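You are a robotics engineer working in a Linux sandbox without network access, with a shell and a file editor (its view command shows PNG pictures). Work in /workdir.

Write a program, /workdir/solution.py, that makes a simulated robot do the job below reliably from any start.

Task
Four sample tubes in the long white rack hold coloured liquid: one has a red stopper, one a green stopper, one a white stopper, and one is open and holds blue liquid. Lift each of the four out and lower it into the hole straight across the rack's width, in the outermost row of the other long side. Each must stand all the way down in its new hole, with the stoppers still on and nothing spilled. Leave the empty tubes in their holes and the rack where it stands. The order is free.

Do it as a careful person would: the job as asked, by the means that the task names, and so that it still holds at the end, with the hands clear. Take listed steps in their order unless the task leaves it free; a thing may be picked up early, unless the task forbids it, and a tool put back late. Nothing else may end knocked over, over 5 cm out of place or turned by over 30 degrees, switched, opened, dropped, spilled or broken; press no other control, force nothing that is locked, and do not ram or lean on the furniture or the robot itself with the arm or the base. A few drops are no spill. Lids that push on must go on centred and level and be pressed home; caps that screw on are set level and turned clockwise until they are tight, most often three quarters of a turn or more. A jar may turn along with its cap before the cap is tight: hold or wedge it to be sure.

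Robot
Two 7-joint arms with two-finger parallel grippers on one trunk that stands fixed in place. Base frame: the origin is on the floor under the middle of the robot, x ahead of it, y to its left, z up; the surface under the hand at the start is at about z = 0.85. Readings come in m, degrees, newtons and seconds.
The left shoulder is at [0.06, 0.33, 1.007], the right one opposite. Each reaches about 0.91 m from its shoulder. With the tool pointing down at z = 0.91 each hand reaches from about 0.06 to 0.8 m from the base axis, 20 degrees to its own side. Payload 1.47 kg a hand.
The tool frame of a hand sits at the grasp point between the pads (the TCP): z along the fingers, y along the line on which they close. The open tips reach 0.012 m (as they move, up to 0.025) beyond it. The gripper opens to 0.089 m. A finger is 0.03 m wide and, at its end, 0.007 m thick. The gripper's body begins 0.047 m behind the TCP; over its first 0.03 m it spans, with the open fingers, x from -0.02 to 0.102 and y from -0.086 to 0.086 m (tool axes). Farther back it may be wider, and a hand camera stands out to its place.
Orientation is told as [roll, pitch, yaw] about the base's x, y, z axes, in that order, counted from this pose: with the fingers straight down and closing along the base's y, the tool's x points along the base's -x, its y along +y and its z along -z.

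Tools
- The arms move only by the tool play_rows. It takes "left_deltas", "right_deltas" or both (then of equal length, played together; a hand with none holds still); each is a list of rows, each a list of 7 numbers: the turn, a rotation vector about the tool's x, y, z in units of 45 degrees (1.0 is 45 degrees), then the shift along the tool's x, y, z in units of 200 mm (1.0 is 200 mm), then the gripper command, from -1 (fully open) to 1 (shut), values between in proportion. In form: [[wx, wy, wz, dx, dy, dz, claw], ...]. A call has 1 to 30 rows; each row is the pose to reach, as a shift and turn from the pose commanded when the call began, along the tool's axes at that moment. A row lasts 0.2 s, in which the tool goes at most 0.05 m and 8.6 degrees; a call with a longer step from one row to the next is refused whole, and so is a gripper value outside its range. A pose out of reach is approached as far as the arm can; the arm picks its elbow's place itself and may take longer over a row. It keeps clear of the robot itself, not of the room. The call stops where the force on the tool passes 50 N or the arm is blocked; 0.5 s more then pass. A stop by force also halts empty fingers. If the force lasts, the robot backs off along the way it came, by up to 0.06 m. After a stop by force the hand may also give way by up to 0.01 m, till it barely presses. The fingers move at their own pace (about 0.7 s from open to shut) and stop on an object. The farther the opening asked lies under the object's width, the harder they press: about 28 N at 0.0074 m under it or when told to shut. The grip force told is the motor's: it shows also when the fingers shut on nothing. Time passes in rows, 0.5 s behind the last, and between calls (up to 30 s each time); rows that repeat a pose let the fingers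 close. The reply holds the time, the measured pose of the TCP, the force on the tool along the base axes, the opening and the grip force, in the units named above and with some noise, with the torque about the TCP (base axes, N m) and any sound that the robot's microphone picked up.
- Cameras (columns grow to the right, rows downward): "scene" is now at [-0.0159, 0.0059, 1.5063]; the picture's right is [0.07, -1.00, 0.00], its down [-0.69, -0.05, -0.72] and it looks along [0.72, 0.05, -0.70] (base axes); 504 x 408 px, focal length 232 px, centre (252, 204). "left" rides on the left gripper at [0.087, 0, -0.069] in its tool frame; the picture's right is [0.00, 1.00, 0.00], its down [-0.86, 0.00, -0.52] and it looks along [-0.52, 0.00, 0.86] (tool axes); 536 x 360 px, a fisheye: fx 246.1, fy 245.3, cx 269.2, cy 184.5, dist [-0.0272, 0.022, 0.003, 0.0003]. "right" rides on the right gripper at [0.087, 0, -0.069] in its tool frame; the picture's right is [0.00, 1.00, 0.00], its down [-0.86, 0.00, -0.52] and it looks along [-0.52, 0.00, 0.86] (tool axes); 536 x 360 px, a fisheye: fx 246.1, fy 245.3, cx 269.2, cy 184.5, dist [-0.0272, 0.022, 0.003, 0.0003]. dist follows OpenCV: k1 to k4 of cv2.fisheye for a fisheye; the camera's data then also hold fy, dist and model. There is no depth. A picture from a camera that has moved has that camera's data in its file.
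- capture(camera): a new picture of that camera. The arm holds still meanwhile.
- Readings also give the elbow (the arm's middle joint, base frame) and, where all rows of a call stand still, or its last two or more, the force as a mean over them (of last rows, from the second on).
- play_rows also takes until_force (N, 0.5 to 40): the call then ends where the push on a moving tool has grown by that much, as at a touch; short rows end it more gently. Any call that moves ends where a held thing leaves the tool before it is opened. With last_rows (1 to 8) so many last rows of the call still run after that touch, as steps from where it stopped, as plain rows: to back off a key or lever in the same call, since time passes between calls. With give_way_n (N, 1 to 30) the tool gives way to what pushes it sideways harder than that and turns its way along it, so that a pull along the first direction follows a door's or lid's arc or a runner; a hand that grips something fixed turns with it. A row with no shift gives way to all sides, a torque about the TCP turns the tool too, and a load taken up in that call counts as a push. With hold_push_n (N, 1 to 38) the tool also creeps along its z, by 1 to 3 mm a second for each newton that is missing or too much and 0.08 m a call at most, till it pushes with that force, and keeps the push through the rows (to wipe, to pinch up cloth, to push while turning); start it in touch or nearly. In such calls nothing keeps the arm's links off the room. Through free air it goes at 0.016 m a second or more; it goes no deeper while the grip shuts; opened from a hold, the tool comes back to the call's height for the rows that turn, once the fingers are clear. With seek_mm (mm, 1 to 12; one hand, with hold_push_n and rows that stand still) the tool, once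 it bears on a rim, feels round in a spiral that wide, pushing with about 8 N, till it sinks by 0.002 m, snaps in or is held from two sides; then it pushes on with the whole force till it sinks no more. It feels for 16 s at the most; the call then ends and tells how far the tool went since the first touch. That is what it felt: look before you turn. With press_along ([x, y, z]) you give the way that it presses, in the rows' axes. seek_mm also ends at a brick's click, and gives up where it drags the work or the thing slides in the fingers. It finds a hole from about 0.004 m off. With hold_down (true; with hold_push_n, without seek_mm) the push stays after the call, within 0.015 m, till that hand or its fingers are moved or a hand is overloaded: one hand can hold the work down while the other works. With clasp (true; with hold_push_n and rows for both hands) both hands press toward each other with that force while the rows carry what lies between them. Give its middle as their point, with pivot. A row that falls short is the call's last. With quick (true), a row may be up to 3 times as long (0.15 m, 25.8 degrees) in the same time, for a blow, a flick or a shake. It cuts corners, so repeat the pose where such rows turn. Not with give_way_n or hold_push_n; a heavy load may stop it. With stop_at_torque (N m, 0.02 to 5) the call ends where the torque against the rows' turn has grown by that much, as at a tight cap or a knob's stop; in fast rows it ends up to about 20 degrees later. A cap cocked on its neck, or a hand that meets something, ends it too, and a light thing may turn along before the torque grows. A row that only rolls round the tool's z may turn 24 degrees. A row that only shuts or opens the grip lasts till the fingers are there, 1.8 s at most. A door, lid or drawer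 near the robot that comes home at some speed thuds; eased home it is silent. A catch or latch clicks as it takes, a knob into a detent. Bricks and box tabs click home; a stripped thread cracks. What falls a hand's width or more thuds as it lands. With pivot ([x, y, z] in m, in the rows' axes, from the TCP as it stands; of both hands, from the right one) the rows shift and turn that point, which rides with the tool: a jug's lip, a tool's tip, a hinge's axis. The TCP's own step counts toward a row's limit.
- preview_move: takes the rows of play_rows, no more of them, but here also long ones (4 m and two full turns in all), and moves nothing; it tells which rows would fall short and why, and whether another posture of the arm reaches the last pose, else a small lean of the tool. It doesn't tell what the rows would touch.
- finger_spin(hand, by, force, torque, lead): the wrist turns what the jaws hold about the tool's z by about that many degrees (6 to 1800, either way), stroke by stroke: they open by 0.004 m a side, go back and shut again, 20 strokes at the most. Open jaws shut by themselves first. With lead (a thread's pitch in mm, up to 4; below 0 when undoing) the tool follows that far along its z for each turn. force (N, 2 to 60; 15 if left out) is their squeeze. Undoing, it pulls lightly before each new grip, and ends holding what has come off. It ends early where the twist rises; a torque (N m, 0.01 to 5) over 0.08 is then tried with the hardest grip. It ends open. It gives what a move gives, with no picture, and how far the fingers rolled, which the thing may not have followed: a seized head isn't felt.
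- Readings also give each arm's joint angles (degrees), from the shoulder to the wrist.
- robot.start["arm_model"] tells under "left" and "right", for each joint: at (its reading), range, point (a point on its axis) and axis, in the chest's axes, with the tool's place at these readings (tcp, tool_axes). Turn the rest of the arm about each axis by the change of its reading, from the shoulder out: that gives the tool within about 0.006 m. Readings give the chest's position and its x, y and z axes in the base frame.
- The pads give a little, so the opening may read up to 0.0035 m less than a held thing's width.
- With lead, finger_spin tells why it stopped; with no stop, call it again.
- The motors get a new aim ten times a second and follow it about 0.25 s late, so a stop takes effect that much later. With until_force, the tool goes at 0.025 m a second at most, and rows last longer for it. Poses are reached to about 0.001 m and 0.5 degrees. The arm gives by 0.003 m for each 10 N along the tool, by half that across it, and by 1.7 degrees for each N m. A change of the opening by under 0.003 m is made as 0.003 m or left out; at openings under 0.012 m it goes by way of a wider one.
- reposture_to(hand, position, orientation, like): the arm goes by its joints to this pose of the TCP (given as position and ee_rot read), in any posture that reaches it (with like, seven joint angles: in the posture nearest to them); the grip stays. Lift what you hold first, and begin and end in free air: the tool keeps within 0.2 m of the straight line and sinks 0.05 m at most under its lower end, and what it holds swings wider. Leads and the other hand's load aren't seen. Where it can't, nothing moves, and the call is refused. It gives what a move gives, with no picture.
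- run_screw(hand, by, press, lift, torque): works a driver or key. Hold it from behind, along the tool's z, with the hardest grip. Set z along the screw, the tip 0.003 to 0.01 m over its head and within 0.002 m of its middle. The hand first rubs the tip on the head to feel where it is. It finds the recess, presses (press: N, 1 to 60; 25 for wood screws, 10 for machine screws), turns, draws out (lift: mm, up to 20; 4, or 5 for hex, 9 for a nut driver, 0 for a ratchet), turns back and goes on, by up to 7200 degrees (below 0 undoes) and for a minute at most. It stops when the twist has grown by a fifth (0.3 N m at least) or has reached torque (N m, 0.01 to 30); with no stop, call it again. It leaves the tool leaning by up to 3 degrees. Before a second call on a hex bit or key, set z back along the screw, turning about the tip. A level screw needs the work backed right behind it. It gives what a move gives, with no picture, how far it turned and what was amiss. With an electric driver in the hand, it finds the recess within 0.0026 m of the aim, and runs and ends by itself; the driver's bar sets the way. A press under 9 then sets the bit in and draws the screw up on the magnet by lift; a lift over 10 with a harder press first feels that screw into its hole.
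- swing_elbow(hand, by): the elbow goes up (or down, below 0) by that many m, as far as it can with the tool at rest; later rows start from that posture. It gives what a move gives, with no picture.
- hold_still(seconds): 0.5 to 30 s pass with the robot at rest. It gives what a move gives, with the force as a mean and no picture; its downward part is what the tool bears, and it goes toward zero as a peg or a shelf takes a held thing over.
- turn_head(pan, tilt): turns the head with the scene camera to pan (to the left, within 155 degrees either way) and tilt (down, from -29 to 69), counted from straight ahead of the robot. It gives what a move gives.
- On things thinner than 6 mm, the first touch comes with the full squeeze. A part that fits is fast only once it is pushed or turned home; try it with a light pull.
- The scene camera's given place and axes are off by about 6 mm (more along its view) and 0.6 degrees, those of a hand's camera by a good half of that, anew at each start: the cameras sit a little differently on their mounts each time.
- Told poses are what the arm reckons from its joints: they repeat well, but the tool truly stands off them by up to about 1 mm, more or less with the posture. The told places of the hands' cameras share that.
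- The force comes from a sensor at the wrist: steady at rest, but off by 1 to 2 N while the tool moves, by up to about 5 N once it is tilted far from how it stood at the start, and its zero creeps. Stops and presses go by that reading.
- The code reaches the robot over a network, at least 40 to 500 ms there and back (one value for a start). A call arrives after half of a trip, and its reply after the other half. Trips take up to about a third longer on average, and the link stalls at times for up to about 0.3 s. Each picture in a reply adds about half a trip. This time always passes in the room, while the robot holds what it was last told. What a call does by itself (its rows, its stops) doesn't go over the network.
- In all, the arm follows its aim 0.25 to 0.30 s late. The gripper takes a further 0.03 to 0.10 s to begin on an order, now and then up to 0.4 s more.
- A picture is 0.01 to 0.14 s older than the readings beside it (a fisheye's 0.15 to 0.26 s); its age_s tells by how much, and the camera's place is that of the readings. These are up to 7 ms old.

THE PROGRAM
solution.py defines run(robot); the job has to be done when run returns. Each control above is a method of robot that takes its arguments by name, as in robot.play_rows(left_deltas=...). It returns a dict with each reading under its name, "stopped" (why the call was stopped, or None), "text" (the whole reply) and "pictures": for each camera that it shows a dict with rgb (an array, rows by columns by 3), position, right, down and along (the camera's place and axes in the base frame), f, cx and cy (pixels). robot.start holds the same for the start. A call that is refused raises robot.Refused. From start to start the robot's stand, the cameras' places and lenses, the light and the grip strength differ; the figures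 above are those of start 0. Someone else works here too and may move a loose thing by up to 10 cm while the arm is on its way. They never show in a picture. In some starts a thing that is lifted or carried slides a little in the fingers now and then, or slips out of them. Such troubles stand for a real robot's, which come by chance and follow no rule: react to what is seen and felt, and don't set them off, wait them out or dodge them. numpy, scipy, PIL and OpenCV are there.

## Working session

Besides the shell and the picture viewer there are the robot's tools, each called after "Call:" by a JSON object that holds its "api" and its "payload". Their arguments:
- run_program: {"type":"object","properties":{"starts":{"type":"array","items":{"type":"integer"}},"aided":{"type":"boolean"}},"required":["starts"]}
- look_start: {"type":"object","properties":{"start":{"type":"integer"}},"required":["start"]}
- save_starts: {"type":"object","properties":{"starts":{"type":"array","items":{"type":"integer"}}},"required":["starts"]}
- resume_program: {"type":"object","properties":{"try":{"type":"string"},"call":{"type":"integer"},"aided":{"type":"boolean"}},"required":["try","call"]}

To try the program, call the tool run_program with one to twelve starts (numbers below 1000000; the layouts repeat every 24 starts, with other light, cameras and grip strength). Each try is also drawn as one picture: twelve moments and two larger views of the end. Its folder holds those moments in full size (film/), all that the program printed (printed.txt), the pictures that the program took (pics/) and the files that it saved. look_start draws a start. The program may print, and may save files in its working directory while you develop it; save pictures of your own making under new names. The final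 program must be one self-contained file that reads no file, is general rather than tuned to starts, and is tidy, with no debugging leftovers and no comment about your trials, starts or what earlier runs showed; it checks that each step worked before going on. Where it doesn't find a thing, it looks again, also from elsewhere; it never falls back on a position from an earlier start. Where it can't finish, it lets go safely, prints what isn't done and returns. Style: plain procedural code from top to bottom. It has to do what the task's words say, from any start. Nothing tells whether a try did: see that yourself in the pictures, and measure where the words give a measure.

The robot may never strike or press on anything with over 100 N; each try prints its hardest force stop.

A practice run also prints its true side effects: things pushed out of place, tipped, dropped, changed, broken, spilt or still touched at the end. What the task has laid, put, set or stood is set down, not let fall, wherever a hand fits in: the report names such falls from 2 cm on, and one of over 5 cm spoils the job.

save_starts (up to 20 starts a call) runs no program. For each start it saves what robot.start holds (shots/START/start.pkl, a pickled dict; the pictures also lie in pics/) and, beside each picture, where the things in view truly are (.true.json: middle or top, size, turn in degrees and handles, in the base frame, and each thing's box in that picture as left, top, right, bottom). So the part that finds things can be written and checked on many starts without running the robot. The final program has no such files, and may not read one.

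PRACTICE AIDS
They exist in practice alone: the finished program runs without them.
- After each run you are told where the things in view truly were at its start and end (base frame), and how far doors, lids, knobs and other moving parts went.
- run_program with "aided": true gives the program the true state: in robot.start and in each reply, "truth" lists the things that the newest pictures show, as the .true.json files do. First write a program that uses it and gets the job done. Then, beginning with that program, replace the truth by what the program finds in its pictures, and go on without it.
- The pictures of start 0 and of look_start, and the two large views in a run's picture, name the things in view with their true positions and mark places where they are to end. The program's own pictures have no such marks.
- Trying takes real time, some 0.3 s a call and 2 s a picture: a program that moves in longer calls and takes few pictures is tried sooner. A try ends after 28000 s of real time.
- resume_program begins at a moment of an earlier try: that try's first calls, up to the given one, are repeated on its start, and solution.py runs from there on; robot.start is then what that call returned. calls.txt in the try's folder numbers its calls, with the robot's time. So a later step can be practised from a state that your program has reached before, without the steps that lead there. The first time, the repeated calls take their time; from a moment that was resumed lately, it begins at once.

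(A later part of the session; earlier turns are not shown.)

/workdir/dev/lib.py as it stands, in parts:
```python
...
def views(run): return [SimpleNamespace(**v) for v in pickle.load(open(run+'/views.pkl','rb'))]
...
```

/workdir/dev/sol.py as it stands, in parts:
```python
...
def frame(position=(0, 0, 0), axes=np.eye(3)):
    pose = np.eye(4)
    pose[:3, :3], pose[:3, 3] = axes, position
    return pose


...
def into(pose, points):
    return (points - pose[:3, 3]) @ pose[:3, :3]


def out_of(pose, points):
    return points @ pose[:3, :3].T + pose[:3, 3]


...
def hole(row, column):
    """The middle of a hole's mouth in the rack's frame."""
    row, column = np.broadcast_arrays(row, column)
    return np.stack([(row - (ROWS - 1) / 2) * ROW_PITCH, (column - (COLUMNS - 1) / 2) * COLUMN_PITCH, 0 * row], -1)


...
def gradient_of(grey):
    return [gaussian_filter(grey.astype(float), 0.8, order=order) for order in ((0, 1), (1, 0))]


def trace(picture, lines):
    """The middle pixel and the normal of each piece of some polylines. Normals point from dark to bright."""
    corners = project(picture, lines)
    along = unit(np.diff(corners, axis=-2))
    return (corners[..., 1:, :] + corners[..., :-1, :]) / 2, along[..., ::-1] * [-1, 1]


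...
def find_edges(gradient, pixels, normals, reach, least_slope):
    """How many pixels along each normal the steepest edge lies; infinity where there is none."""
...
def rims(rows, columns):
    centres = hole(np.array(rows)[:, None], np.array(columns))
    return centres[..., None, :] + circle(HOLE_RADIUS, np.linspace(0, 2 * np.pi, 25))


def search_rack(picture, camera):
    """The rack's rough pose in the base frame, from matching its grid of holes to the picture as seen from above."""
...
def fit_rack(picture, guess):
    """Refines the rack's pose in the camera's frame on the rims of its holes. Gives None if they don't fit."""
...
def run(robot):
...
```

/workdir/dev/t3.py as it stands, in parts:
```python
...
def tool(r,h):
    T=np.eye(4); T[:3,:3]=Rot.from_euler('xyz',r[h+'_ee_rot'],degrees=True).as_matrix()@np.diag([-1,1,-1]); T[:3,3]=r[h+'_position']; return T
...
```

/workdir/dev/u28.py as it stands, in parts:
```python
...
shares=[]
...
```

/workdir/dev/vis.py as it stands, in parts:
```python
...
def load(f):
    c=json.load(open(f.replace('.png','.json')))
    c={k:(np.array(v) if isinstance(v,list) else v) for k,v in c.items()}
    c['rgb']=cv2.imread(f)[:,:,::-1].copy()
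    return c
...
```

```bash
cd /workdir; cat > dev/u31.py <<'E'
import sys,glob,os,time,pickle,numpy as np,cv2,collections
sys.path.insert(0,'/workdir/dev')
from u28 import S,NS,shares
sys.path.pop(0)
from multiprocessing import Pool
def one(run):
    V=[NS(**v) for v in pickle.load(open(run+'/views.pkl','rb'))]; o=[]
    for i,v in enumerate(V):
        c=S.into(v.rack,np.zeros(3))*1e3
        if not (hasattr(v,'tube') and c[2]>225): continue
        cam=v.tool@S.frame(S.CAMERA_PLACE,S.CAMERA_AXES)
        g=np.linalg.inv(cam)@S.search_rack(v.picture,cam); r=S.fit_rack(v.picture,g); sh=shares[-1]
        d=lambda r:(S.into(v.rack,S.out_of(r,S.hole(0,0)))-S.hole(0,0))*1e3
        r2=S.fit_rack(v.picture,r)
        o.append('%s guess %s fit %s %.2f refit %s %.2f'%(run[9:],d(g).round(1),d(r).round(1),sh,d(r2).round(1),shares[-1]))
    return o
if __name__=='__main__':
    runs=[r for a in sys.argv[1:] for r in sorted(glob.glob(f'runs/{a}_*')) if os.path.exists(r+'/views.pkl')][::2]
    for o in Pool(2).map(one,runs): print(*o,sep='\n')
E
OMP_NUM_THREADS=1 python3 dev/u31.py 037 038
```

```text
start121 guess [ 0.3 -0.4  0.1] fit [-0.  0. -0.] 0.70 refit [-0.  0. -0.] 0.70
start123 guess [ 1.3 17.6 -4.2] fit [-0.  0. -0.] 0.71 refit [-0.  0.  0.] 0.71
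start125 guess [-0.1 15.7  0. ] fit [ 0.  15.2 -0.1] 0.69 refit [ 0.  15.2 -0. ] 0.69
start127 guess [ 1.4 16.7 -2.8] fit [-0.  0.  0.] 0.71 refit [-0.  0.  0.] 0.71
start129 guess [ 0.3  1.4 -2.4] fit [ 0.  0. -0.] 0.70 refit [ 0.  0. -0.] 0.70
start131 guess [-0.4 15.6  0.6] fit [ 0.  15.2 -0.1] 0.70 refit [ 0.  15.2 -0.1] 0.70
start131 guess [-1.5 16.4  0.1] fit [ 0.1 15.2 -0.2] 0.71 refit [ 0.1 15.2 -0.2] 0.71
start133 guess [ 0.1  0.8 -1.1] fit [-0.  0. -0.] 0.72 refit [-0.  0.  0.] 0.72
start135 guess [-1.3 -0.2  1.5] fit [-0. -0.  0.] 0.70 refit [ 0.  0. -0.] 0.70
start137 guess [ 0.  15.7 -0.4] fit [ 0.  15.2 -0.1] 0.69 refit [ 0.1 15.2 -0.1] 0.69
start139 guess [ 0.5  1.1 -0.9] fit [ 0.  0. -0.] 0.70 refit [-0. -0.  0.] 0.70
start141 guess [-0.1 17.1 -1.2] fit [ 0.1 15.2 -0.1] 0.64 refit [ 0.1 15.2 -0.1] 0.64
start143 guess [ 1.4  2.4 -3. ] fit [-0.  0. -0.] 0.66 refit [-0. -0.  0.] 0.66
```

```bash
cd /workdir; cat > dev/u32.py <<'E'
import sys,glob,os,time,pickle,numpy as np,cv2,collections
sys.path.insert(0,'/workdir/dev')
from u28 import S,NS,shares
sys.path.pop(0)
from multiprocessing import Pool
def one(run):
    V=[NS(**v) for v in pickle.load(open(run+'/views.pkl','rb'))]; o=[]
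    for i,v in enumerate(V):
        c=S.into(v.rack,np.zeros(3))*1e3
        g=S.gradient_of(np.log(np.maximum(v.picture['rgb'].mean(2),60)))
        beyond=S.out_of(v.rack,S.rims(range(-3,7),range(-7,22)))
        seen=np.mean(abs(S.find_edges(g,*S.trace(v.picture,beyond),1.5,0.015))<0.5,-1)
        cov=np.lib.stride_tricks.sliding_window_view(seen**2,(4,15)).sum((2,3)); t=cov[3,7]; cov[3,7]=-9
        o.append(((int(round(c[2]/40)*40),'end' if c[1]<-95 else 'mid',hasattr(v,'tube')),t-cov.max()))
    return o
if __name__=='__main__':
    runs=[r for a in sys.argv[1:] for r in sorted(glob.glob(f'runs/{a}_*')) if os.path.exists(r+'/views.pkl')]
    C=collections.defaultdict(list)
    for o in Pool(2).map(one,runs):
        for k,r in o: C[k].append(r)
    for k in sorted(C,key=lambda k:(k[2],k[1],-k[0])): print(k,len(C[k]),np.percentile(C[k],[0,10,50,100]).round(2))
E
time OMP_NUM_THREADS=1 python3 dev/u32.py 037 038
```

```text
(200, 'end', False) 1 [0.92 0.92 0.92 0.92]
(160, 'end', False) 23 [0.76 0.79 1.15 1.4 ]
(120, 'end', False) 48 [0.66 0.86 1.04 1.32]
(320, 'mid', False) 6 [0.76 0.83 1.1  1.75]
(280, 'mid', False) 9 [0.83 0.97 1.24 1.92]
(240, 'mid', False) 7 [1.29 1.31 1.58 2.43]
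(200, 'mid', False) 122 [1.06 1.37 1.81 2.46]
(120, 'mid', False) 312 [0.97 1.65 2.34 3.14]
(40, 'mid', False) 144 [0.63 1.14 2.24 3.07]
(240, 'end', True) 25 [0.22 0.29 0.39 0.82]
(200, 'end', True) 25 [0.11 0.15 0.3  0.51]
(160, 'end', True) 1 [0.24 0.24 0.24 0.24]
(120, 'end', True) 24 [0.91 1.04 1.49 1.93]
(200, 'mid', True) 64 [1.58 1.84 2.33 2.82]
(160, 'mid', True) 80 [1.52 1.9  2.32 3.1 ]
(120, 'mid', True) 4 [1.85 1.94 2.44 3.08]
(80, 'mid', True) 3 [2.31 2.31 2.32 2.55]
(40, 'mid', True) 72 [1.43 1.82 2.35 2.84]
real	0m21.216s
user	0m38.633s
sys	0m1.546s
```

```bash
cd /workdir; cp dev/sol.py solution.py; cp dev/sol.py dev/sol_v7.py; diff dev/sol_v6.py solution.py; python3 -m py_compile solution.py && md5sum solution.py
```

```text
26c26
< SAMPLES = {'red-stoppered': 0.35, 'green-stoppered': 0.2, 'white-stoppered': 0.8, 'open blue': 0.1}
---
> SAMPLES = {'red-stoppered': 0.35, 'green-stoppered': 0.2, 'white-stoppered': 0.85, 'open blue': 0.1}
57a58,61
> 
> # Widths in millimetres of the spirals in which a caught foot feels for its hole. Wide ones drag the rack along.
> SPIRALS = (1, 2, 3)
> 
258,259c262,263
< def sample_scores(view):
<     """For each sample, how much each outer hole looks as if that sample stood in it."""
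---
> def sample_scores(view, lean):
>     """For each sample, how much each outer hole looks as if that sample stood in it, its top shifted by a lean."""
264,265c268,269
<     disc = np.concatenate([circle(radius, np.arange(12) * np.pi / 6) for radius in (0.002, 0.0045)])
<     stopper = seen(mouths + disc + UP * STOPPER_TOP)
---
>     disc = np.concatenate([circle(radius, np.arange(12) * np.pi / 6) for radius in (0.002, 0.005)])
>     stopper = seen(mouths + lean + disc + UP * STOPPER_TOP)
270c274
<     return purity(stopper, 0), purity(stopper, 1), dark - (bright - dark), purity(liquid, 2)
---
>     return purity(stopper, 0), purity(stopper, 1), dark - 2 * (bright - dark), purity(liquid, 2)
274c278,280
<     """The places of the samples that the views agree on."""
---
>     """The places of the samples that the views agree on. A tube may lean a little in its hole."""
>     leans = flat_grid(0.003, 0.003, 0.001).reshape(-1, 3)
>     table = np.mean([[sample_scores(view, lean) for lean in leans] for view in views], 0).max(0)
276c282
<     for (name, least), scores in zip(SAMPLES.items(), np.mean([sample_scores(view) for view in views], 0)):
---
>     for (name, least), scores in zip(SAMPLES.items(), table):
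546c552
< def feel_round(rig):
---
> def feel_round(rig, width_mm):
548c554
<     try_move(rig, rig.aim, hold_push_n=4, seek_mm=3, press_along=(-UP @ rig.aim[:3, :3]).tolist())
---
>     try_move(rig, rig.aim, hold_push_n=4, seek_mm=width_mm, press_along=(-UP @ rig.aim[:3, :3]).tolist())
575c581
<             for _ in range(ATTEMPTS):
---
>             for width_mm in SPIRALS:
577c583
<                     feel_round(rig)
---
>                     feel_round(rig, width_mm)
727673eb6748e56f801ea1eea164518d  solution.py
```

Call:
{"api": "run_program", "payload": {"starts": [20011,21122,22233,23344,24455,25566,26677,27788,28899,30010,31121,32232]}}

```text
start 20011: the program ran to its end; ended at 218 s after 107 calls; force stops 0; side effects: none; picture: runs/043_start20011/film.png
truly, at the start (base frame, m): sample tube middle [0.496, -0.107, 0.937], turned -90.0 degrees; white rack front row hole 15 top [0.432, -0.107, 0.887], turned -90.0 degrees; sample tube middle [0.496, -0.061, 0.937], turned -90.0 degrees; white rack front row hole 12 top [0.432, -0.061, 0.887], turned -90.0 degrees; sample tube middle [0.496, -0.015, 0.937], turned -90.0 degrees; white rack front row hole 9 top [0.431, -0.016, 0.887], turned -90.0 degrees; sample tube middle [0.496, 0.031, 0.937], turned -90.0 degrees; white rack front row hole 6 top [0.431, 0.03, 0.887], turned -90.0 degrees; tube stopper middle [0.496, -0.06, 0.989], turned -90.0 degrees; tube stopper middle [0.496, 0.031, 0.989], turned -90.0 degrees; tube stopper middle [0.496, -0.014, 0.989], turned -90.0 degrees; glass test tube middle [0.432, 0.106, 0.937], turned -90.0 degrees; glass test tube middle [0.432, 0.091, 0.937], turned -90.0 degrees; glass test tube middle [0.453, 0.106, 0.937], turned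 -90.0 degrees; glass test tube middle [0.432, 0.076, 0.937], turned -90.0 degrees; glass test tube middle [0.475, 0.106, 0.937], turned -90.0 degrees
truly, at the end (base frame, m): sample tube middle [0.431, -0.107, 0.937], turned -90.0 degrees; white rack front row hole 15 top [0.432, -0.107, 0.887], turned -90.0 degrees; sample tube middle [0.431, -0.062, 0.937], turned -90.0 degrees; white rack front row hole 12 top [0.432, -0.061, 0.887], turned -90.0 degrees; sample tube middle [0.431, -0.016, 0.937], turned -90.0 degrees; white rack front row hole 9 top [0.431, -0.016, 0.887], turned -90.0 degrees; sample tube middle [0.431, 0.029, 0.937], turned -90.0 degrees; white rack front row hole 6 top [0.431, 0.03, 0.887], turned -90.0 degrees; blank tube middle [0.472, 0.426, 0.905], turned -90.0 degrees; glass test tube middle [0.473, 0.451, 0.905], turned -90.0 degrees; glass test tube middle [0.499, 0.424, 0.905], turned -90.0 degrees; glass test tube middle [0.473, 0.477, 0.905], turned -90.0 degrees; glass test tube middle [0.499, 0.451, 0.905], turned -90.0 degrees; glass test tube middle [0.497, 0.477, 0.905], turned -90.0 degrees; glass test tube middle [0.499, 0.503, 0.905], turned -90.0 degrees; controller power switch middle [0.487, -0.544, 0.913], turned to -9.0 degrees (shut -9.0, open 9.0)
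truly, parts that move: controller power switch turns from -9 (shut) to 9 (open) degrees: -9 at the start, -9 to -9 on the way, -9 at the end
All four tubes stand in their new holes.

start 21122: the program ran to its end; ended at 211 s after 107 calls; force stops 0; side effects: none; picture: runs/043_start21122/film.png
truly, at the start (base frame, m): sample tube middle [0.496, -0.107, 0.937], turned -90.0 degrees; white rack front row hole 15 top [0.432, -0.107, 0.887], turned -90.0 degrees; sample tube middle [0.496, -0.061, 0.937], turned -90.0 degrees; white rack front row hole 12 top [0.432, -0.061, 0.887], turned -90.0 degrees; sample tube middle [0.496, -0.015, 0.937], turned -90.0 degrees; white rack front row hole 9 top [0.431, -0.016, 0.887], turned -90.0 degrees; sample tube middle [0.496, 0.031, 0.937], turned -90.0 degrees; white rack front row hole 6 top [0.431, 0.03, 0.887], turned -90.0 degrees; tube stopper middle [0.496, 0.031, 0.989], turned -90.0 degrees; tube stopper middle [0.496, -0.06, 0.989], turned -90.0 degrees; tube stopper middle [0.496, -0.014, 0.989], turned -90.0 degrees; glass test tube middle [0.432, 0.106, 0.937], turned -90.0 degrees; glass test tube middle [0.432, 0.091, 0.937], turned -90.0 degrees; glass test tube middle [0.432, 0.076, 0.937], turned -90.0 degrees; glass test tube middle [0.453, 0.106, 0.937], turned -90.0 degrees; glass test tube middle [0.475, 0.106, 0.937], turned -90.0 degrees
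truly, at the end (base frame, m): sample tube middle [0.431, -0.108, 0.937], turned -89.0 degrees; white rack front row hole 15 top [0.432, -0.107, 0.887], turned -90.0 degrees; sample tube middle [0.431, -0.062, 0.937], turned -90.0 degrees; white rack front row hole 12 top [0.432, -0.061, 0.887], turned -90.0 degrees; sample tube middle [0.431, -0.016, 0.937], turned -90.0 degrees; white rack front row hole 9 top [0.431, -0.016, 0.887], turned -90.0 degrees; sample tube middle [0.431, 0.029, 0.937], turned -90.0 degrees; white rack front row hole 6 top [0.431, 0.03, 0.887], turned -90.0 degrees; blank tube middle [0.472, 0.426, 0.905], turned -90.0 degrees; glass test tube middle [0.473, 0.451, 0.905], turned -90.0 degrees; glass test tube middle [0.499, 0.424, 0.905], turned -90.0 degrees; glass test tube middle [0.473, 0.477, 0.905], turned -90.0 degrees; glass test tube middle [0.499, 0.451, 0.905], turned -90.0 degrees; glass test tube middle [0.497, 0.477, 0.905], turned -90.0 degrees; glass test tube middle [0.499, 0.503, 0.905], turned -90.0 degrees; controller power switch middle [0.487, -0.544, 0.913], turned to -9.0 degrees (shut -9.0, open 9.0)
truly, parts that move: controller power switch turns from -9 (shut) to 9 (open) degrees: -9 at the start, -9 to -9 on the way, -9 at the end
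All four tubes stand in their new holes.

start 22233: the program ran to its end; ended at 232 s after 107 calls; force stops 0; side effects: none; picture: runs/043_start22233/film.png
truly, at the start (base frame, m): sample tube middle [0.496, -0.057, 0.937], turned -90.0 degrees; white rack front row hole 15 top [0.432, -0.057, 0.887], turned -90.0 degrees; sample tube middle [0.496, -0.01, 0.937], turned -90.0 degrees; white rack front row hole 12 top [0.432, -0.011, 0.887], turned -90.0 degrees; sample tube middle [0.496, 0.035, 0.937], turned -90.0 degrees; white rack front row hole 9 top [0.431, 0.034, 0.887], turned -90.0 degrees; sample tube middle [0.496, 0.081, 0.937], turned -90.0 degrees; white rack front row hole 6 top [0.431, 0.08, 0.887], turned -90.0 degrees; tube stopper middle [0.496, -0.01, 0.989], turned -90.0 degrees; tube stopper middle [0.496, 0.036, 0.989], turned -90.0 degrees; tube stopper middle [0.496, 0.081, 0.989], turned -90.0 degrees; glass test tube middle [0.432, 0.156, 0.937], turned -90.0 degrees; glass test tube middle [0.432, 0.141, 0.937], turned -90.0 degrees; glass test tube middle [0.432, 0.126, 0.937], turned -90.0 degrees; glass test tube middle [0.453, 0.156, 0.937], turned -90.0 degrees; glass test tube middle [0.475, 0.156, 0.937], turned -90.0 degrees
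truly, at the end (base frame, m): sample tube middle [0.43, -0.056, 0.937], turned -90.0 degrees; white rack front row hole 15 top [0.431, -0.057, 0.887], turned -90.0 degrees; sample tube middle [0.431, -0.011, 0.937], turned -90.0 degrees; white rack front row hole 12 top [0.431, -0.011, 0.887], turned -90.0 degrees; sample tube middle [0.431, 0.034, 0.937], turned -74.0 degrees; white rack front row hole 9 top [0.431, 0.034, 0.887], turned -90.0 degrees; sample tube middle [0.43, 0.079, 0.937], turned -108.0 degrees; white rack front row hole 6 top [0.431, 0.08, 0.887], turned -90.0 degrees; blank tube middle [0.472, 0.476, 0.905], turned -90.0 degrees; glass test tube middle [0.432, 0.156, 0.937], turned -90.0 degrees; controller power switch middle [0.487, -0.494, 0.913], turned to -9.0 degrees (shut -9.0, open 9.0); glass test tube middle [0.453, 0.156, 0.937], turned -90.0 degrees; glass test tube middle [0.473, 0.501, 0.905], turned -90.0 degrees; glass test tube middle [0.432, 0.141, 0.937], turned -90.0 degrees; glass test tube middle [0.499, 0.475, 0.905], turned -90.0 degrees; tube stopper middle [0.43, 0.078, 0.989], turned -108.0 degrees
truly, parts that move: controller power switch turns from -9 (shut) to 9 (open) degrees: -9 at the start, -9 to -9 on the way, -9 at the end
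All four tubes stand in their new holes.

start 23344: the program ran to its end; ended at 246 s after 108 calls; force stops 0; side effects: none; picture: runs/043_start23344/film.png
truly, at the start (base frame, m): sample tube middle [0.496, -0.107, 0.937], turned -90.0 degrees; white rack front row hole 15 top [0.432, -0.107, 0.887], turned -90.0 degrees; sample tube middle [0.496, -0.061, 0.937], turned -90.0 degrees; white rack front row hole 12 top [0.432, -0.061, 0.887], turned -90.0 degrees; sample tube middle [0.496, -0.015, 0.937], turned -90.0 degrees; white rack front row hole 9 top [0.431, -0.016, 0.887], turned -90.0 degrees; sample tube middle [0.496, 0.031, 0.937], turned -90.0 degrees; white rack front row hole 6 top [0.431, 0.03, 0.887], turned -90.0 degrees; tube stopper middle [0.496, 0.031, 0.989], turned -90.0 degrees; glass test tube middle [0.432, 0.106, 0.937], turned -90.0 degrees; glass test tube middle [0.432, 0.091, 0.937], turned -90.0 degrees; glass test tube middle [0.432, 0.076, 0.937], turned -90.0 degrees; glass test tube middle [0.453, 0.106, 0.937], turned -90.0 degrees; glass test tube middle [0.475, 0.106, 0.937], turned -90.0 degrees; tube stopper middle [0.496, -0.014, 0.989], turned -90.0 degrees; glass test tube middle [0.497, 0.106, 0.937], turned -90.0 degrees
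truly, at the end (base frame, m): sample tube middle [0.431, -0.107, 0.937], turned -89.0 degrees; white rack front row hole 15 top [0.431, -0.107, 0.887], turned -90.0 degrees; sample tube middle [0.432, -0.062, 0.937], turned -88.0 degrees; white rack front row hole 12 top [0.431, -0.061, 0.887], turned -90.0 degrees; sample tube middle [0.432, -0.015, 0.937], turned -90.0 degrees; white rack front row hole 9 top [0.431, -0.015, 0.887], turned -90.0 degrees; sample tube middle [0.431, 0.03, 0.937], turned -90.0 degrees; white rack front row hole 6 top [0.431, 0.03, 0.887], turned -90.0 degrees; blank tube middle [0.472, 0.426, 0.905], turned -90.0 degrees; glass test tube middle [0.473, 0.451, 0.905], turned -90.0 degrees; glass test tube middle [0.499, 0.424, 0.905], turned -90.0 degrees; glass test tube middle [0.473, 0.477, 0.905], turned -90.0 degrees; glass test tube middle [0.499, 0.451, 0.905], turned -90.0 degrees; glass test tube middle [0.497, 0.477, 0.905], turned -90.0 degrees; glass test tube middle [0.499, 0.503, 0.905], turned -90.0 degrees; controller power switch middle [0.487, -0.544, 0.913], turned to -9.0 degrees (shut -9.0, open 9.0)
truly, parts that move: controller power switch turns from -9 (shut) to 9 (open) degrees: -9 at the start, -9 to -9 on the way, -9 at the end
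All four tubes stand in their new holes.

start 24455: the program ran to its end; ended at 254 s after 107 calls; force stops 0; side effects: none; picture: runs/043_start24455/film.png
truly, at the start (base frame, m): sample tube middle [0.496, -0.107, 0.937], turned -90.0 degrees; white rack front row hole 15 top [0.432, -0.107, 0.887], turned -90.0 degrees; sample tube middle [0.496, -0.061, 0.937], turned -90.0 degrees; white rack front row hole 12 top [0.432, -0.061, 0.887], turned -90.0 degrees; sample tube middle [0.496, -0.015, 0.937], turned -90.0 degrees; white rack front row hole 9 top [0.431, -0.016, 0.887], turned -90.0 degrees; sample tube middle [0.496, 0.031, 0.937], turned -90.0 degrees; white rack front row hole 6 top [0.431, 0.03, 0.887], turned -90.0 degrees; tube stopper middle [0.496, 0.031, 0.989], turned -90.0 degrees; glass test tube middle [0.432, 0.106, 0.937], turned -90.0 degrees; glass test tube middle [0.432, 0.091, 0.937], turned -90.0 degrees; glass test tube middle [0.432, 0.076, 0.937], turned -90.0 degrees; glass test tube middle [0.453, 0.106, 0.937], turned -90.0 degrees; glass test tube middle [0.475, 0.106, 0.937], turned -90.0 degrees; tube stopper middle [0.496, -0.014, 0.989], turned -90.0 degrees; glass test tube middle [0.497, 0.106, 0.937], turned -90.0 degrees
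truly, at the end (base frame, m): sample tube middle [0.43, -0.107, 0.937], turned -89.0 degrees; white rack front row hole 15 top [0.431, -0.107, 0.887], turned -90.0 degrees; sample tube middle [0.432, -0.062, 0.937], turned -90.0 degrees; white rack front row hole 12 top [0.431, -0.061, 0.887], turned -90.0 degrees; sample tube middle [0.43, -0.016, 0.937], turned -90.0 degrees; white rack front row hole 9 top [0.431, -0.016, 0.887], turned -90.0 degrees; sample tube middle [0.43, 0.03, 0.937], turned -90.0 degrees; white rack front row hole 6 top [0.431, 0.03, 0.887], turned -90.0 degrees; blank tube middle [0.472, 0.426, 0.905], turned -90.0 degrees; glass test tube middle [0.473, 0.451, 0.905], turned -90.0 degrees; glass test tube middle [0.499, 0.424, 0.905], turned -90.0 degrees; glass test tube middle [0.473, 0.477, 0.905], turned -90.0 degrees; glass test tube middle [0.499, 0.451, 0.905], turned -90.0 degrees; glass test tube middle [0.497, 0.477, 0.905], turned -90.0 degrees; glass test tube middle [0.499, 0.503, 0.905], turned -90.0 degrees; controller power switch middle [0.487, -0.544, 0.913], turned to -9.0 degrees (shut -9.0, open 9.0)
truly, parts that move: controller power switch turns from -9 (shut) to 9 (open) degrees: -9 at the start, -9 to -9 on the way, -9 at the end
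All four tubes stand in their new holes.

start 25566: the program ran to its end; ended at 210 s after 107 calls; force stops 0; side effects: none; picture: runs/043_start25566/film.png
truly, at the start (base frame, m): sample tube middle [0.496, -0.057, 0.937], turned -90.0 degrees; white rack front row hole 15 top [0.432, -0.057, 0.887], turned -90.0 degrees; sample tube middle [0.496, -0.011, 0.937], turned -90.0 degrees; white rack front row hole 12 top [0.432, -0.011, 0.887], turned -90.0 degrees; sample tube middle [0.496, 0.035, 0.937], turned -90.0 degrees; white rack front row hole 9 top [0.431, 0.034, 0.887], turned -90.0 degrees; sample tube middle [0.496, 0.081, 0.937], turned -90.0 degrees; white rack front row hole 6 top [0.431, 0.08, 0.887], turned -90.0 degrees; tube stopper middle [0.496, 0.081, 0.989], turned -90.0 degrees; glass test tube middle [0.432, 0.156, 0.937], turned -90.0 degrees; glass test tube middle [0.453, 0.156, 0.937], turned -90.0 degrees; glass test tube middle [0.432, 0.141, 0.937], turned -90.0 degrees; glass test tube middle [0.475, 0.156, 0.937], turned -90.0 degrees; glass test tube middle [0.432, 0.126, 0.937], turned -90.0 degrees; glass test tube middle [0.497, 0.156, 0.937], turned -90.0 degrees; glass test tube middle [0.497, 0.141, 0.937], turned -90.0 degrees
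truly, at the end (base frame, m): sample tube middle [0.431, -0.057, 0.937], turned -90.0 degrees; white rack front row hole 15 top [0.431, -0.057, 0.887], turned -90.0 degrees; sample tube middle [0.432, -0.012, 0.937], turned -90.0 degrees; white rack front row hole 12 top [0.431, -0.011, 0.887], turned -90.0 degrees; sample tube middle [0.432, 0.034, 0.937], turned -90.0 degrees; white rack front row hole 9 top [0.431, 0.034, 0.887], turned -90.0 degrees; sample tube middle [0.431, 0.08, 0.937], turned -90.0 degrees; white rack front row hole 6 top [0.431, 0.08, 0.887], turned -90.0 degrees; glass test tube middle [0.432, 0.156, 0.937], turned -90.0 degrees; controller power switch middle [0.487, -0.494, 0.913], turned to -9.0 degrees (shut -9.0, open 9.0); blank tube middle [0.472, 0.476, 0.905], turned -90.0 degrees; glass test tube middle [0.453, 0.156, 0.937], turned -90.0 degrees; glass test tube middle [0.432, 0.141, 0.937], turned -90.0 degrees; tube stopper middle [0.429, 0.081, 0.989], turned -90.0 degrees; glass test tube middle [0.473, 0.501, 0.905], turned -90.0 degrees; glass test tube middle [0.499, 0.474, 0.905], turned -90.0 degrees
truly, parts that move: controller power switch turns from -9 (shut) to 9 (open) degrees: -9 at the start, -9 to -9 on the way, -9 at the end
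All four tubes stand in their new holes.

start 26677: the program ran to its end; ended at 218 s after 107 calls; force stops 0; side effects: none; picture: runs/043_start26677/film.png
truly, at the start (base frame, m): sample tube middle [0.496, -0.157, 0.937], turned -90.0 degrees; white rack front row hole 15 top [0.432, -0.157, 0.887], turned -90.0 degrees; sample tube middle [0.496, -0.11, 0.937], turned -90.0 degrees; white rack front row hole 12 top [0.432, -0.111, 0.887], turned -90.0 degrees; sample tube middle [0.496, -0.065, 0.937], turned -90.0 degrees; white rack front row hole 9 top [0.431, -0.066, 0.887], turned -90.0 degrees; sample tube middle [0.496, -0.019, 0.937], turned -90.0 degrees; white rack front row hole 6 top [0.431, -0.02, 0.887], turned -90.0 degrees; tube stopper middle [0.496, -0.019, 0.989], turned -90.0 degrees; glass test tube middle [0.432, 0.056, 0.937], turned -90.0 degrees; glass test tube middle [0.432, 0.041, 0.937], turned -90.0 degrees; glass test tube middle [0.432, 0.026, 0.937], turned -90.0 degrees; glass test tube middle [0.453, 0.056, 0.937], turned -90.0 degrees; glass test tube middle [0.475, 0.056, 0.937], turned -90.0 degrees; glass test tube middle [0.497, 0.057, 0.937], turned -90.0 degrees; glass test tube middle [0.497, 0.041, 0.937], turned -90.0 degrees
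truly, at the end (base frame, m): sample tube middle [0.431, -0.156, 0.937], turned -89.0 degrees; white rack front row hole 15 top [0.432, -0.157, 0.887], turned -90.0 degrees; sample tube middle [0.432, -0.112, 0.937], turned -90.0 degrees; white rack front row hole 12 top [0.432, -0.111, 0.887], turned -90.0 degrees; sample tube middle [0.432, -0.066, 0.937], turned -90.0 degrees; white rack front row hole 9 top [0.431, -0.066, 0.887], turned -90.0 degrees; sample tube middle [0.431, -0.019, 0.937], turned -90.0 degrees; white rack front row hole 6 top [0.431, -0.02, 0.887], turned -90.0 degrees; blank tube middle [0.472, 0.376, 0.905], turned -90.0 degrees; glass test tube middle [0.473, 0.401, 0.905], turned -90.0 degrees; glass test tube middle [0.473, 0.427, 0.905], turned -90.0 degrees; tube stopper middle [0.433, -0.112, 0.989], turned -90.0 degrees; glass test tube middle [0.499, 0.375, 0.905], turned -90.0 degrees; glass test tube middle [0.499, 0.401, 0.905], turned -90.0 degrees; glass test tube middle [0.497, 0.427, 0.905], turned -90.0 degrees; glass test tube middle [0.499, 0.453, 0.905], turned -90.0 degrees
All four tubes stand in their new holes.

start 27788: the program ran to its end; ended at 218 s after 107 calls; force stops 0; side effects: none; picture: runs/043_start27788/film.png
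truly, at the start (base frame, m): sample tube middle [0.496, -0.107, 0.937], turned -90.0 degrees; white rack front row hole 15 top [0.432, -0.107, 0.887], turned -90.0 degrees; sample tube middle [0.496, -0.061, 0.937], turned -90.0 degrees; white rack front row hole 12 top [0.432, -0.061, 0.887], turned -90.0 degrees; sample tube middle [0.496, -0.015, 0.937], turned -90.0 degrees; white rack front row hole 9 top [0.431, -0.016, 0.887], turned -90.0 degrees; sample tube middle [0.496, 0.031, 0.937], turned -90.0 degrees; white rack front row hole 6 top [0.431, 0.03, 0.887], turned -90.0 degrees; tube stopper middle [0.496, 0.031, 0.989], turned -90.0 degrees; tube stopper middle [0.496, -0.06, 0.989], turned -90.0 degrees; glass test tube middle [0.432, 0.091, 0.937], turned -90.0 degrees; glass test tube middle [0.432, 0.076, 0.937], turned -90.0 degrees; tube stopper middle [0.496, -0.014, 0.989], turned -90.0 degrees; glass test tube middle [0.432, 0.106, 0.937], turned -90.0 degrees; glass test tube middle [0.453, 0.106, 0.937], turned -90.0 degrees; glass test tube middle [0.475, 0.106, 0.937], turned -90.0 degrees
truly, at the end (base frame, m): sample tube middle [0.431, -0.107, 0.937], turned -89.0 degrees; white rack front row hole 15 top [0.432, -0.107, 0.887], turned -90.0 degrees; sample tube middle [0.432, -0.062, 0.937], turned -90.0 degrees; white rack front row hole 12 top [0.432, -0.061, 0.887], turned -90.0 degrees; sample tube middle [0.431, -0.015, 0.937], turned -90.0 degrees; white rack front row hole 9 top [0.431, -0.016, 0.887], turned -90.0 degrees; sample tube middle [0.431, 0.03, 0.937], turned -90.0 degrees; white rack front row hole 6 top [0.431, 0.03, 0.887], turned -90.0 degrees; blank tube middle [0.472, 0.426, 0.905], turned -90.0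 degrees; glass test tube middle [0.473, 0.451, 0.905], turned -90.0 degrees; glass test tube middle [0.499, 0.424, 0.905], turned -90.0 degrees; glass test tube middle [0.473, 0.477, 0.905], turned -90.0 degrees; glass test tube middle [0.499, 0.451, 0.905], turned -90.0 degrees; glass test tube middle [0.497, 0.477, 0.905], turned -90.0 degrees; glass test tube middle [0.499, 0.503, 0.905], turned -90.0 degrees; controller power switch middle [0.487, -0.544, 0.913], turned to -9.0 degrees (shut -9.0, open 9.0)
truly, parts that move: controller power switch turns from -9 (shut) to 9 (open) degrees: -9 at the start, -9 to -9 on the way, -9 at the end
All four tubes stand in their new holes.

start 28899: the program ran to its end; ended at 211 s after 107 calls; force stops 0; side effects: none; picture: runs/043_start28899/film.png
truly, at the start (base frame, m): sample tube middle [0.496, -0.057, 0.937], turned -90.0 degrees; white rack front row hole 15 top [0.432, -0.057, 0.887], turned -90.0 degrees; sample tube middle [0.496, -0.011, 0.937], turned -90.0 degrees; white rack front row hole 12 top [0.432, -0.011, 0.887], turned -90.0 degrees; sample tube middle [0.496, 0.035, 0.937], turned -90.0 degrees; white rack front row hole 9 top [0.431, 0.034, 0.887], turned -90.0 degrees; sample tube middle [0.496, 0.081, 0.937], turned -90.0 degrees; white rack front row hole 6 top [0.431, 0.08, 0.887], turned -90.0 degrees; tube stopper middle [0.496, -0.01, 0.989], turned -90.0 degrees; tube stopper middle [0.496, 0.036, 0.989], turned -90.0 degrees; glass test tube middle [0.432, 0.156, 0.937], turned -90.0 degrees; glass test tube middle [0.432, 0.141, 0.937], turned -90.0 degrees; tube stopper middle [0.496, 0.081, 0.989], turned -90.0 degrees; glass test tube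 middle [0.432, 0.126, 0.937], turned -90.0 degrees; glass test tube middle [0.453, 0.156, 0.937], turned -90.0 degrees; glass test tube middle [0.475, 0.156, 0.937], turned -90.0 degrees
truly, at the end (base frame, m): sample tube middle [0.431, -0.057, 0.937], turned -78.0 degrees; white rack front row hole 15 top [0.432, -0.057, 0.887], turned -90.0 degrees; sample tube middle [0.431, -0.011, 0.937], turned -90.0 degrees; white rack front row hole 12 top [0.432, -0.011, 0.887], turned -90.0 degrees; sample tube middle [0.431, 0.034, 0.937], turned -90.0 degrees; white rack front row hole 9 top [0.431, 0.034, 0.887], turned -90.0 degrees; sample tube middle [0.432, 0.079, 0.937], turned -90.0 degrees; white rack front row hole 6 top [0.431, 0.08, 0.887], turned -90.0 degrees; blank tube middle [0.472, 0.476, 0.905], turned -90.0 degrees; glass test tube middle [0.432, 0.156, 0.937], turned -90.0 degrees; controller power switch middle [0.487, -0.494, 0.913], turned to -9.0 degrees (shut -9.0, open 9.0); glass test tube middle [0.453, 0.156, 0.937], turned -90.0 degrees; glass test tube middle [0.432, 0.141, 0.937], turned -90.0 degrees; glass test tube middle [0.499, 0.474, 0.905], turned -90.0 degrees; tube stopper middle [0.433, 0.079, 0.989], turned -90.0 degrees; glass test tube middle [0.475, 0.156, 0.937], turned -90.0 degrees
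truly, parts that move: controller power switch turns from -9 (shut) to 9 (open) degrees: -9 at the start, -9 to -9 on the way, -9 at the end
All four tubes stand in their new holes.

start 30010: the program ran to its end; ended at 228 s after 108 calls; force stops 0; side effects: none; picture: runs/043_start30010/film.png
truly, at the start (base frame, m): sample tube middle [0.496, -0.157, 0.937], turned -90.0 degrees; white rack front row hole 15 top [0.432, -0.157, 0.887], turned -90.0 degrees; sample tube middle [0.496, -0.111, 0.937], turned -90.0 degrees; white rack front row hole 12 top [0.432, -0.111, 0.887], turned -90.0 degrees; sample tube middle [0.496, -0.065, 0.937], turned -90.0 degrees; white rack front row hole 9 top [0.431, -0.066, 0.887], turned -90.0 degrees; sample tube middle [0.496, -0.019, 0.937], turned -90.0 degrees; white rack front row hole 6 top [0.431, -0.02, 0.887], turned -90.0 degrees; tube stopper middle [0.496, -0.019, 0.989], turned -90.0 degrees; glass test tube middle [0.432, 0.056, 0.937], turned -90.0 degrees; tube stopper middle [0.496, -0.11, 0.989], turned -90.0 degrees; glass test tube middle [0.432, 0.041, 0.937], turned -90.0 degrees; glass test tube middle [0.432, 0.026, 0.937], turned -90.0 degrees; glass test tube middle [0.453, 0.056, 0.937], turned -90.0 degrees; tube stopper middle [0.496, -0.064, 0.989], turned -90.0 degrees; glass test tube middle [0.475, 0.056, 0.937], turned -90.0 degrees
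truly, at the end (base frame, m): sample tube middle [0.431, -0.157, 0.937], turned -110.0 degrees; white rack front row hole 15 top [0.432, -0.157, 0.887], turned -90.0 degrees; sample tube middle [0.432, -0.112, 0.937], turned -90.0 degrees; white rack front row hole 12 top [0.432, -0.111, 0.887], turned -90.0 degrees; sample tube middle [0.431, -0.066, 0.937], turned -76.0 degrees; white rack front row hole 9 top [0.431, -0.066, 0.887], turned -90.0 degrees; sample tube middle [0.431, -0.02, 0.937], turned -90.0 degrees; white rack front row hole 6 top [0.431, -0.02, 0.887], turned -90.0 degrees; blank tube middle [0.472, 0.376, 0.905], turned -90.0 degrees; glass test tube middle [0.473, 0.401, 0.905], turned -90.0 degrees; tube stopper middle [0.431, -0.113, 0.989], turned -90.0 degrees; glass test tube middle [0.473, 0.427, 0.905], turned -90.0 degrees; glass test tube middle [0.499, 0.374, 0.905], turned -90.0 degrees; glass test tube middle [0.499, 0.401, 0.905], turned -90.0 degrees; glass test tube middle [0.497, 0.427, 0.905], turned -90.0 degrees; glass test tube middle [0.499, 0.453, 0.905], turned -90.0 degrees
All four tubes stand in their new holes.

start 31121: the program ran to its end; ended at 225 s after 107 calls; force stops 0; side effects: none; picture: runs/043_start31121/film.png
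truly, at the start (base frame, m): sample tube middle [0.496, -0.107, 0.937], turned -90.0 degrees; white rack front row hole 15 top [0.432, -0.107, 0.887], turned -90.0 degrees; sample tube middle [0.496, -0.061, 0.937], turned -90.0 degrees; white rack front row hole 12 top [0.432, -0.061, 0.887], turned -90.0 degrees; sample tube middle [0.496, -0.015, 0.937], turned -90.0 degrees; white rack front row hole 9 top [0.431, -0.016, 0.887], turned -90.0 degrees; sample tube middle [0.496, 0.031, 0.937], turned -90.0 degrees; white rack front row hole 6 top [0.431, 0.03, 0.887], turned -90.0 degrees; glass test tube middle [0.432, 0.106, 0.937], turned -90.0 degrees; glass test tube middle [0.432, 0.091, 0.937], turned -90.0 degrees; tube stopper middle [0.496, 0.031, 0.989], turned -90.0 degrees; glass test tube middle [0.432, 0.076, 0.937], turned -90.0 degrees; glass test tube middle [0.453, 0.106, 0.937], turned -90.0 degrees; glass test tube middle [0.475, 0.106, 0.937], turned -90.0 degrees; tube stopper middle [0.496, -0.06, 0.989], turned -90.0 degrees; glass test tube middle [0.497, 0.106, 0.937], turned -90.0 degrees
truly, at the end (base frame, m): sample tube middle [0.431, -0.107, 0.937], turned -89.0 degrees; white rack front row hole 15 top [0.432, -0.107, 0.887], turned -90.0 degrees; sample tube middle [0.432, -0.062, 0.937], turned -90.0 degrees; white rack front row hole 12 top [0.432, -0.061, 0.887], turned -90.0 degrees; sample tube middle [0.432, -0.015, 0.937], turned -90.0 degrees; white rack front row hole 9 top [0.431, -0.016, 0.887], turned -90.0 degrees; sample tube middle [0.432, 0.03, 0.937], turned -88.0 degrees; white rack front row hole 6 top [0.431, 0.03, 0.887], turned -90.0 degrees; blank tube middle [0.472, 0.426, 0.905], turned -90.0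 degrees; glass test tube middle [0.473, 0.451, 0.905], turned -90.0 degrees; glass test tube middle [0.499, 0.424, 0.905], turned -90.0 degrees; glass test tube middle [0.473, 0.477, 0.905], turned -90.0 degrees; glass test tube middle [0.499, 0.451, 0.905], turned -90.0 degrees; glass test tube middle [0.497, 0.477, 0.905], turned -90.0 degrees; controller power switch middle [0.487, -0.544, 0.913], turned to -9.0 degrees (shut -9.0, open 9.0); glass test tube middle [0.499, 0.503, 0.905], turned -90.0 degrees
truly, parts that move: controller power switch turns from -9 (shut) to 9 (open) degrees: -9 at the start, -9 to -9 on the way, -9 at the end
All four tubes stand in their new holes.

start 32232: the program ran to its end; ended at 217 s after 107 calls; force stops 0; side effects: none; picture: runs/043_start32232/film.png
truly, at the start (base frame, m): sample tube middle [0.496, -0.057, 0.937], turned -90.0 degrees; white rack front row hole 15 top [0.432, -0.057, 0.887], turned -90.0 degrees; sample tube middle [0.496, -0.011, 0.937], turned -90.0 degrees; white rack front row hole 12 top [0.432, -0.011, 0.887], turned -90.0 degrees; sample tube middle [0.496, 0.035, 0.937], turned -90.0 degrees; white rack front row hole 9 top [0.431, 0.034, 0.887], turned -90.0 degrees; sample tube middle [0.496, 0.081, 0.937], turned -90.0 degrees; white rack front row hole 6 top [0.431, 0.08, 0.887], turned -90.0 degrees; tube stopper middle [0.496, 0.081, 0.989], turned -90.0 degrees; tube stopper middle [0.496, -0.01, 0.989], turned -90.0 degrees; tube stopper middle [0.496, 0.036, 0.989], turned -90.0 degrees; glass test tube middle [0.432, 0.141, 0.937], turned -90.0 degrees; glass test tube middle [0.432, 0.126, 0.937], turned -90.0 degrees; glass test tube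 middle [0.432, 0.156, 0.937], turned -90.0 degrees; glass test tube middle [0.453, 0.156, 0.937], turned -90.0 degrees; glass test tube middle [0.475, 0.156, 0.937], turned -90.0 degrees
truly, at the end (base frame, m): sample tube middle [0.431, -0.057, 0.937], turned -91.0 degrees; white rack front row hole 15 top [0.431, -0.057, 0.887], turned -90.0 degrees; sample tube middle [0.431, -0.011, 0.937], turned -90.0 degrees; white rack front row hole 12 top [0.431, -0.011, 0.887], turned -90.0 degrees; sample tube middle [0.432, 0.034, 0.937], turned -90.0 degrees; white rack front row hole 9 top [0.431, 0.034, 0.887], turned -90.0 degrees; sample tube middle [0.432, 0.08, 0.937], turned -90.0 degrees; white rack front row hole 6 top [0.431, 0.08, 0.887], turned -90.0 degrees; glass test tube middle [0.432, 0.156, 0.937], turned -90.0 degrees; blank tube middle [0.472, 0.476, 0.905], turned -90.0 degrees; controller power switch middle [0.487, -0.494, 0.913], turned to -9.0 degrees (shut -9.0, open 9.0); glass test tube middle [0.453, 0.156, 0.937], turned -90.0 degrees; glass test tube middle [0.432, 0.141, 0.937], turned -90.0 degrees; tube stopper middle [0.432, 0.081, 0.989], turned -90.0 degrees; glass test tube middle [0.499, 0.474, 0.905], turned -90.0 degrees; glass test tube middle [0.475, 0.156, 0.937], turned -90.0 degrees
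truly, parts that move: controller power switch turns from -9 (shut) to 9 (open) degrees: -9 at the start, -9 to -9 on the way, -9 at the end
All four tubes stand in their new holes.
```

```bash
cd /workdir; python3 - <<'E'
import glob,cv2,numpy as np
T=[]
for r in sorted(glob.glob('runs/043_*')):
    F=sorted(f for f in glob.glob(r+'/pics/*.png') if 'scene' not in f)
    import json
    # the last survey view from the -y side
    f=[f for f in F if 1.07<json.load(open(f[:-3]+'json'))['position'][2]<1.085][-1]
    im=cv2.imread(f)[70:290,70:470].copy(); cv2.putText(im,r[14:],(4,16),0,0.55,(0,0,255),2); T.append(im)
cv2.imwrite('dev/ends.png',np.vstack([np.hstack(T[i:i+3]) for i in range(0,12,3)]))
E
md5sum solution.py runs/043_start32232/solution.py; grep -c . solution.py; grep -n -E "open\(|pickle|truth|start[ 0-9]" solution.py
```

```text
727673eb6748e56f801ea1eea164518d  solution.py
727673eb6748e56f801ea1eea164518d  runs/043_start32232/solution.py
488
291:    depths = start + np.arange(0, length, 0.00025)
```

View /workdir/dev/ends.png

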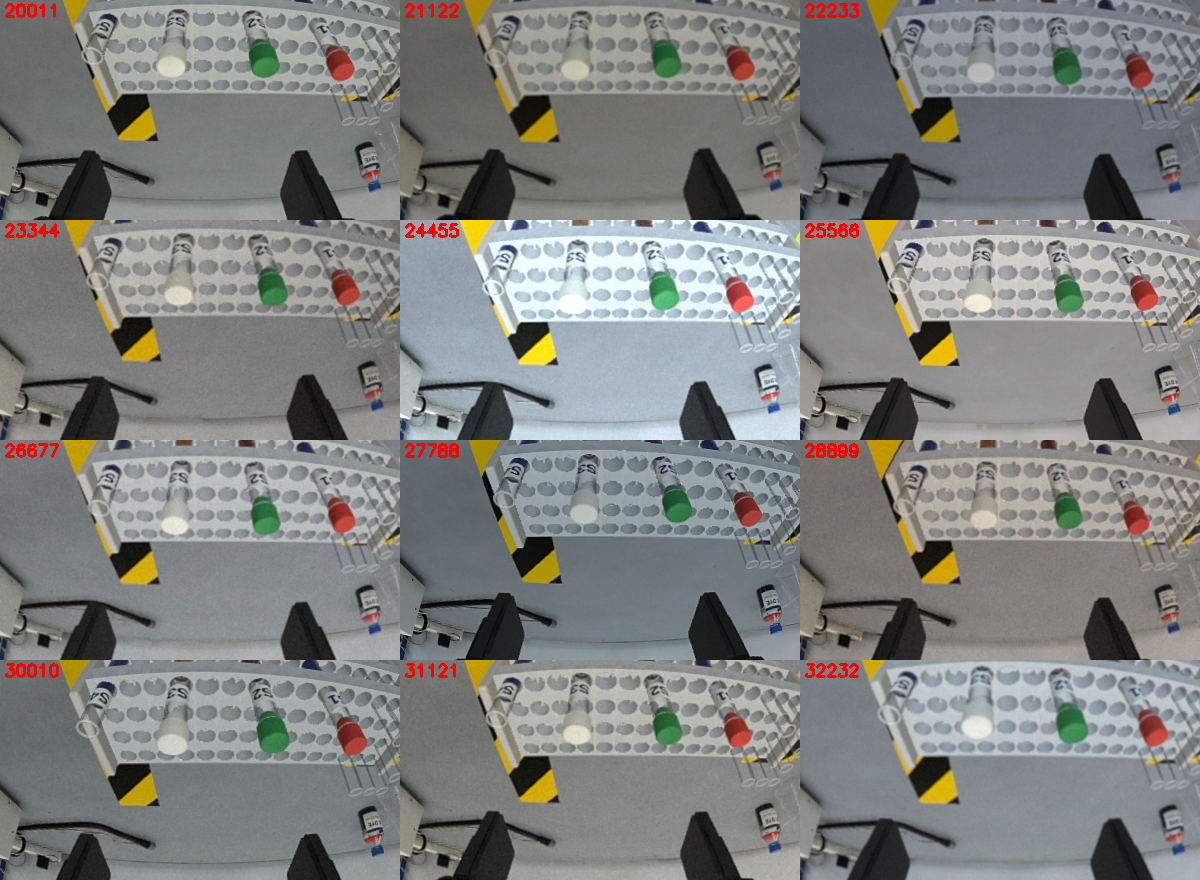

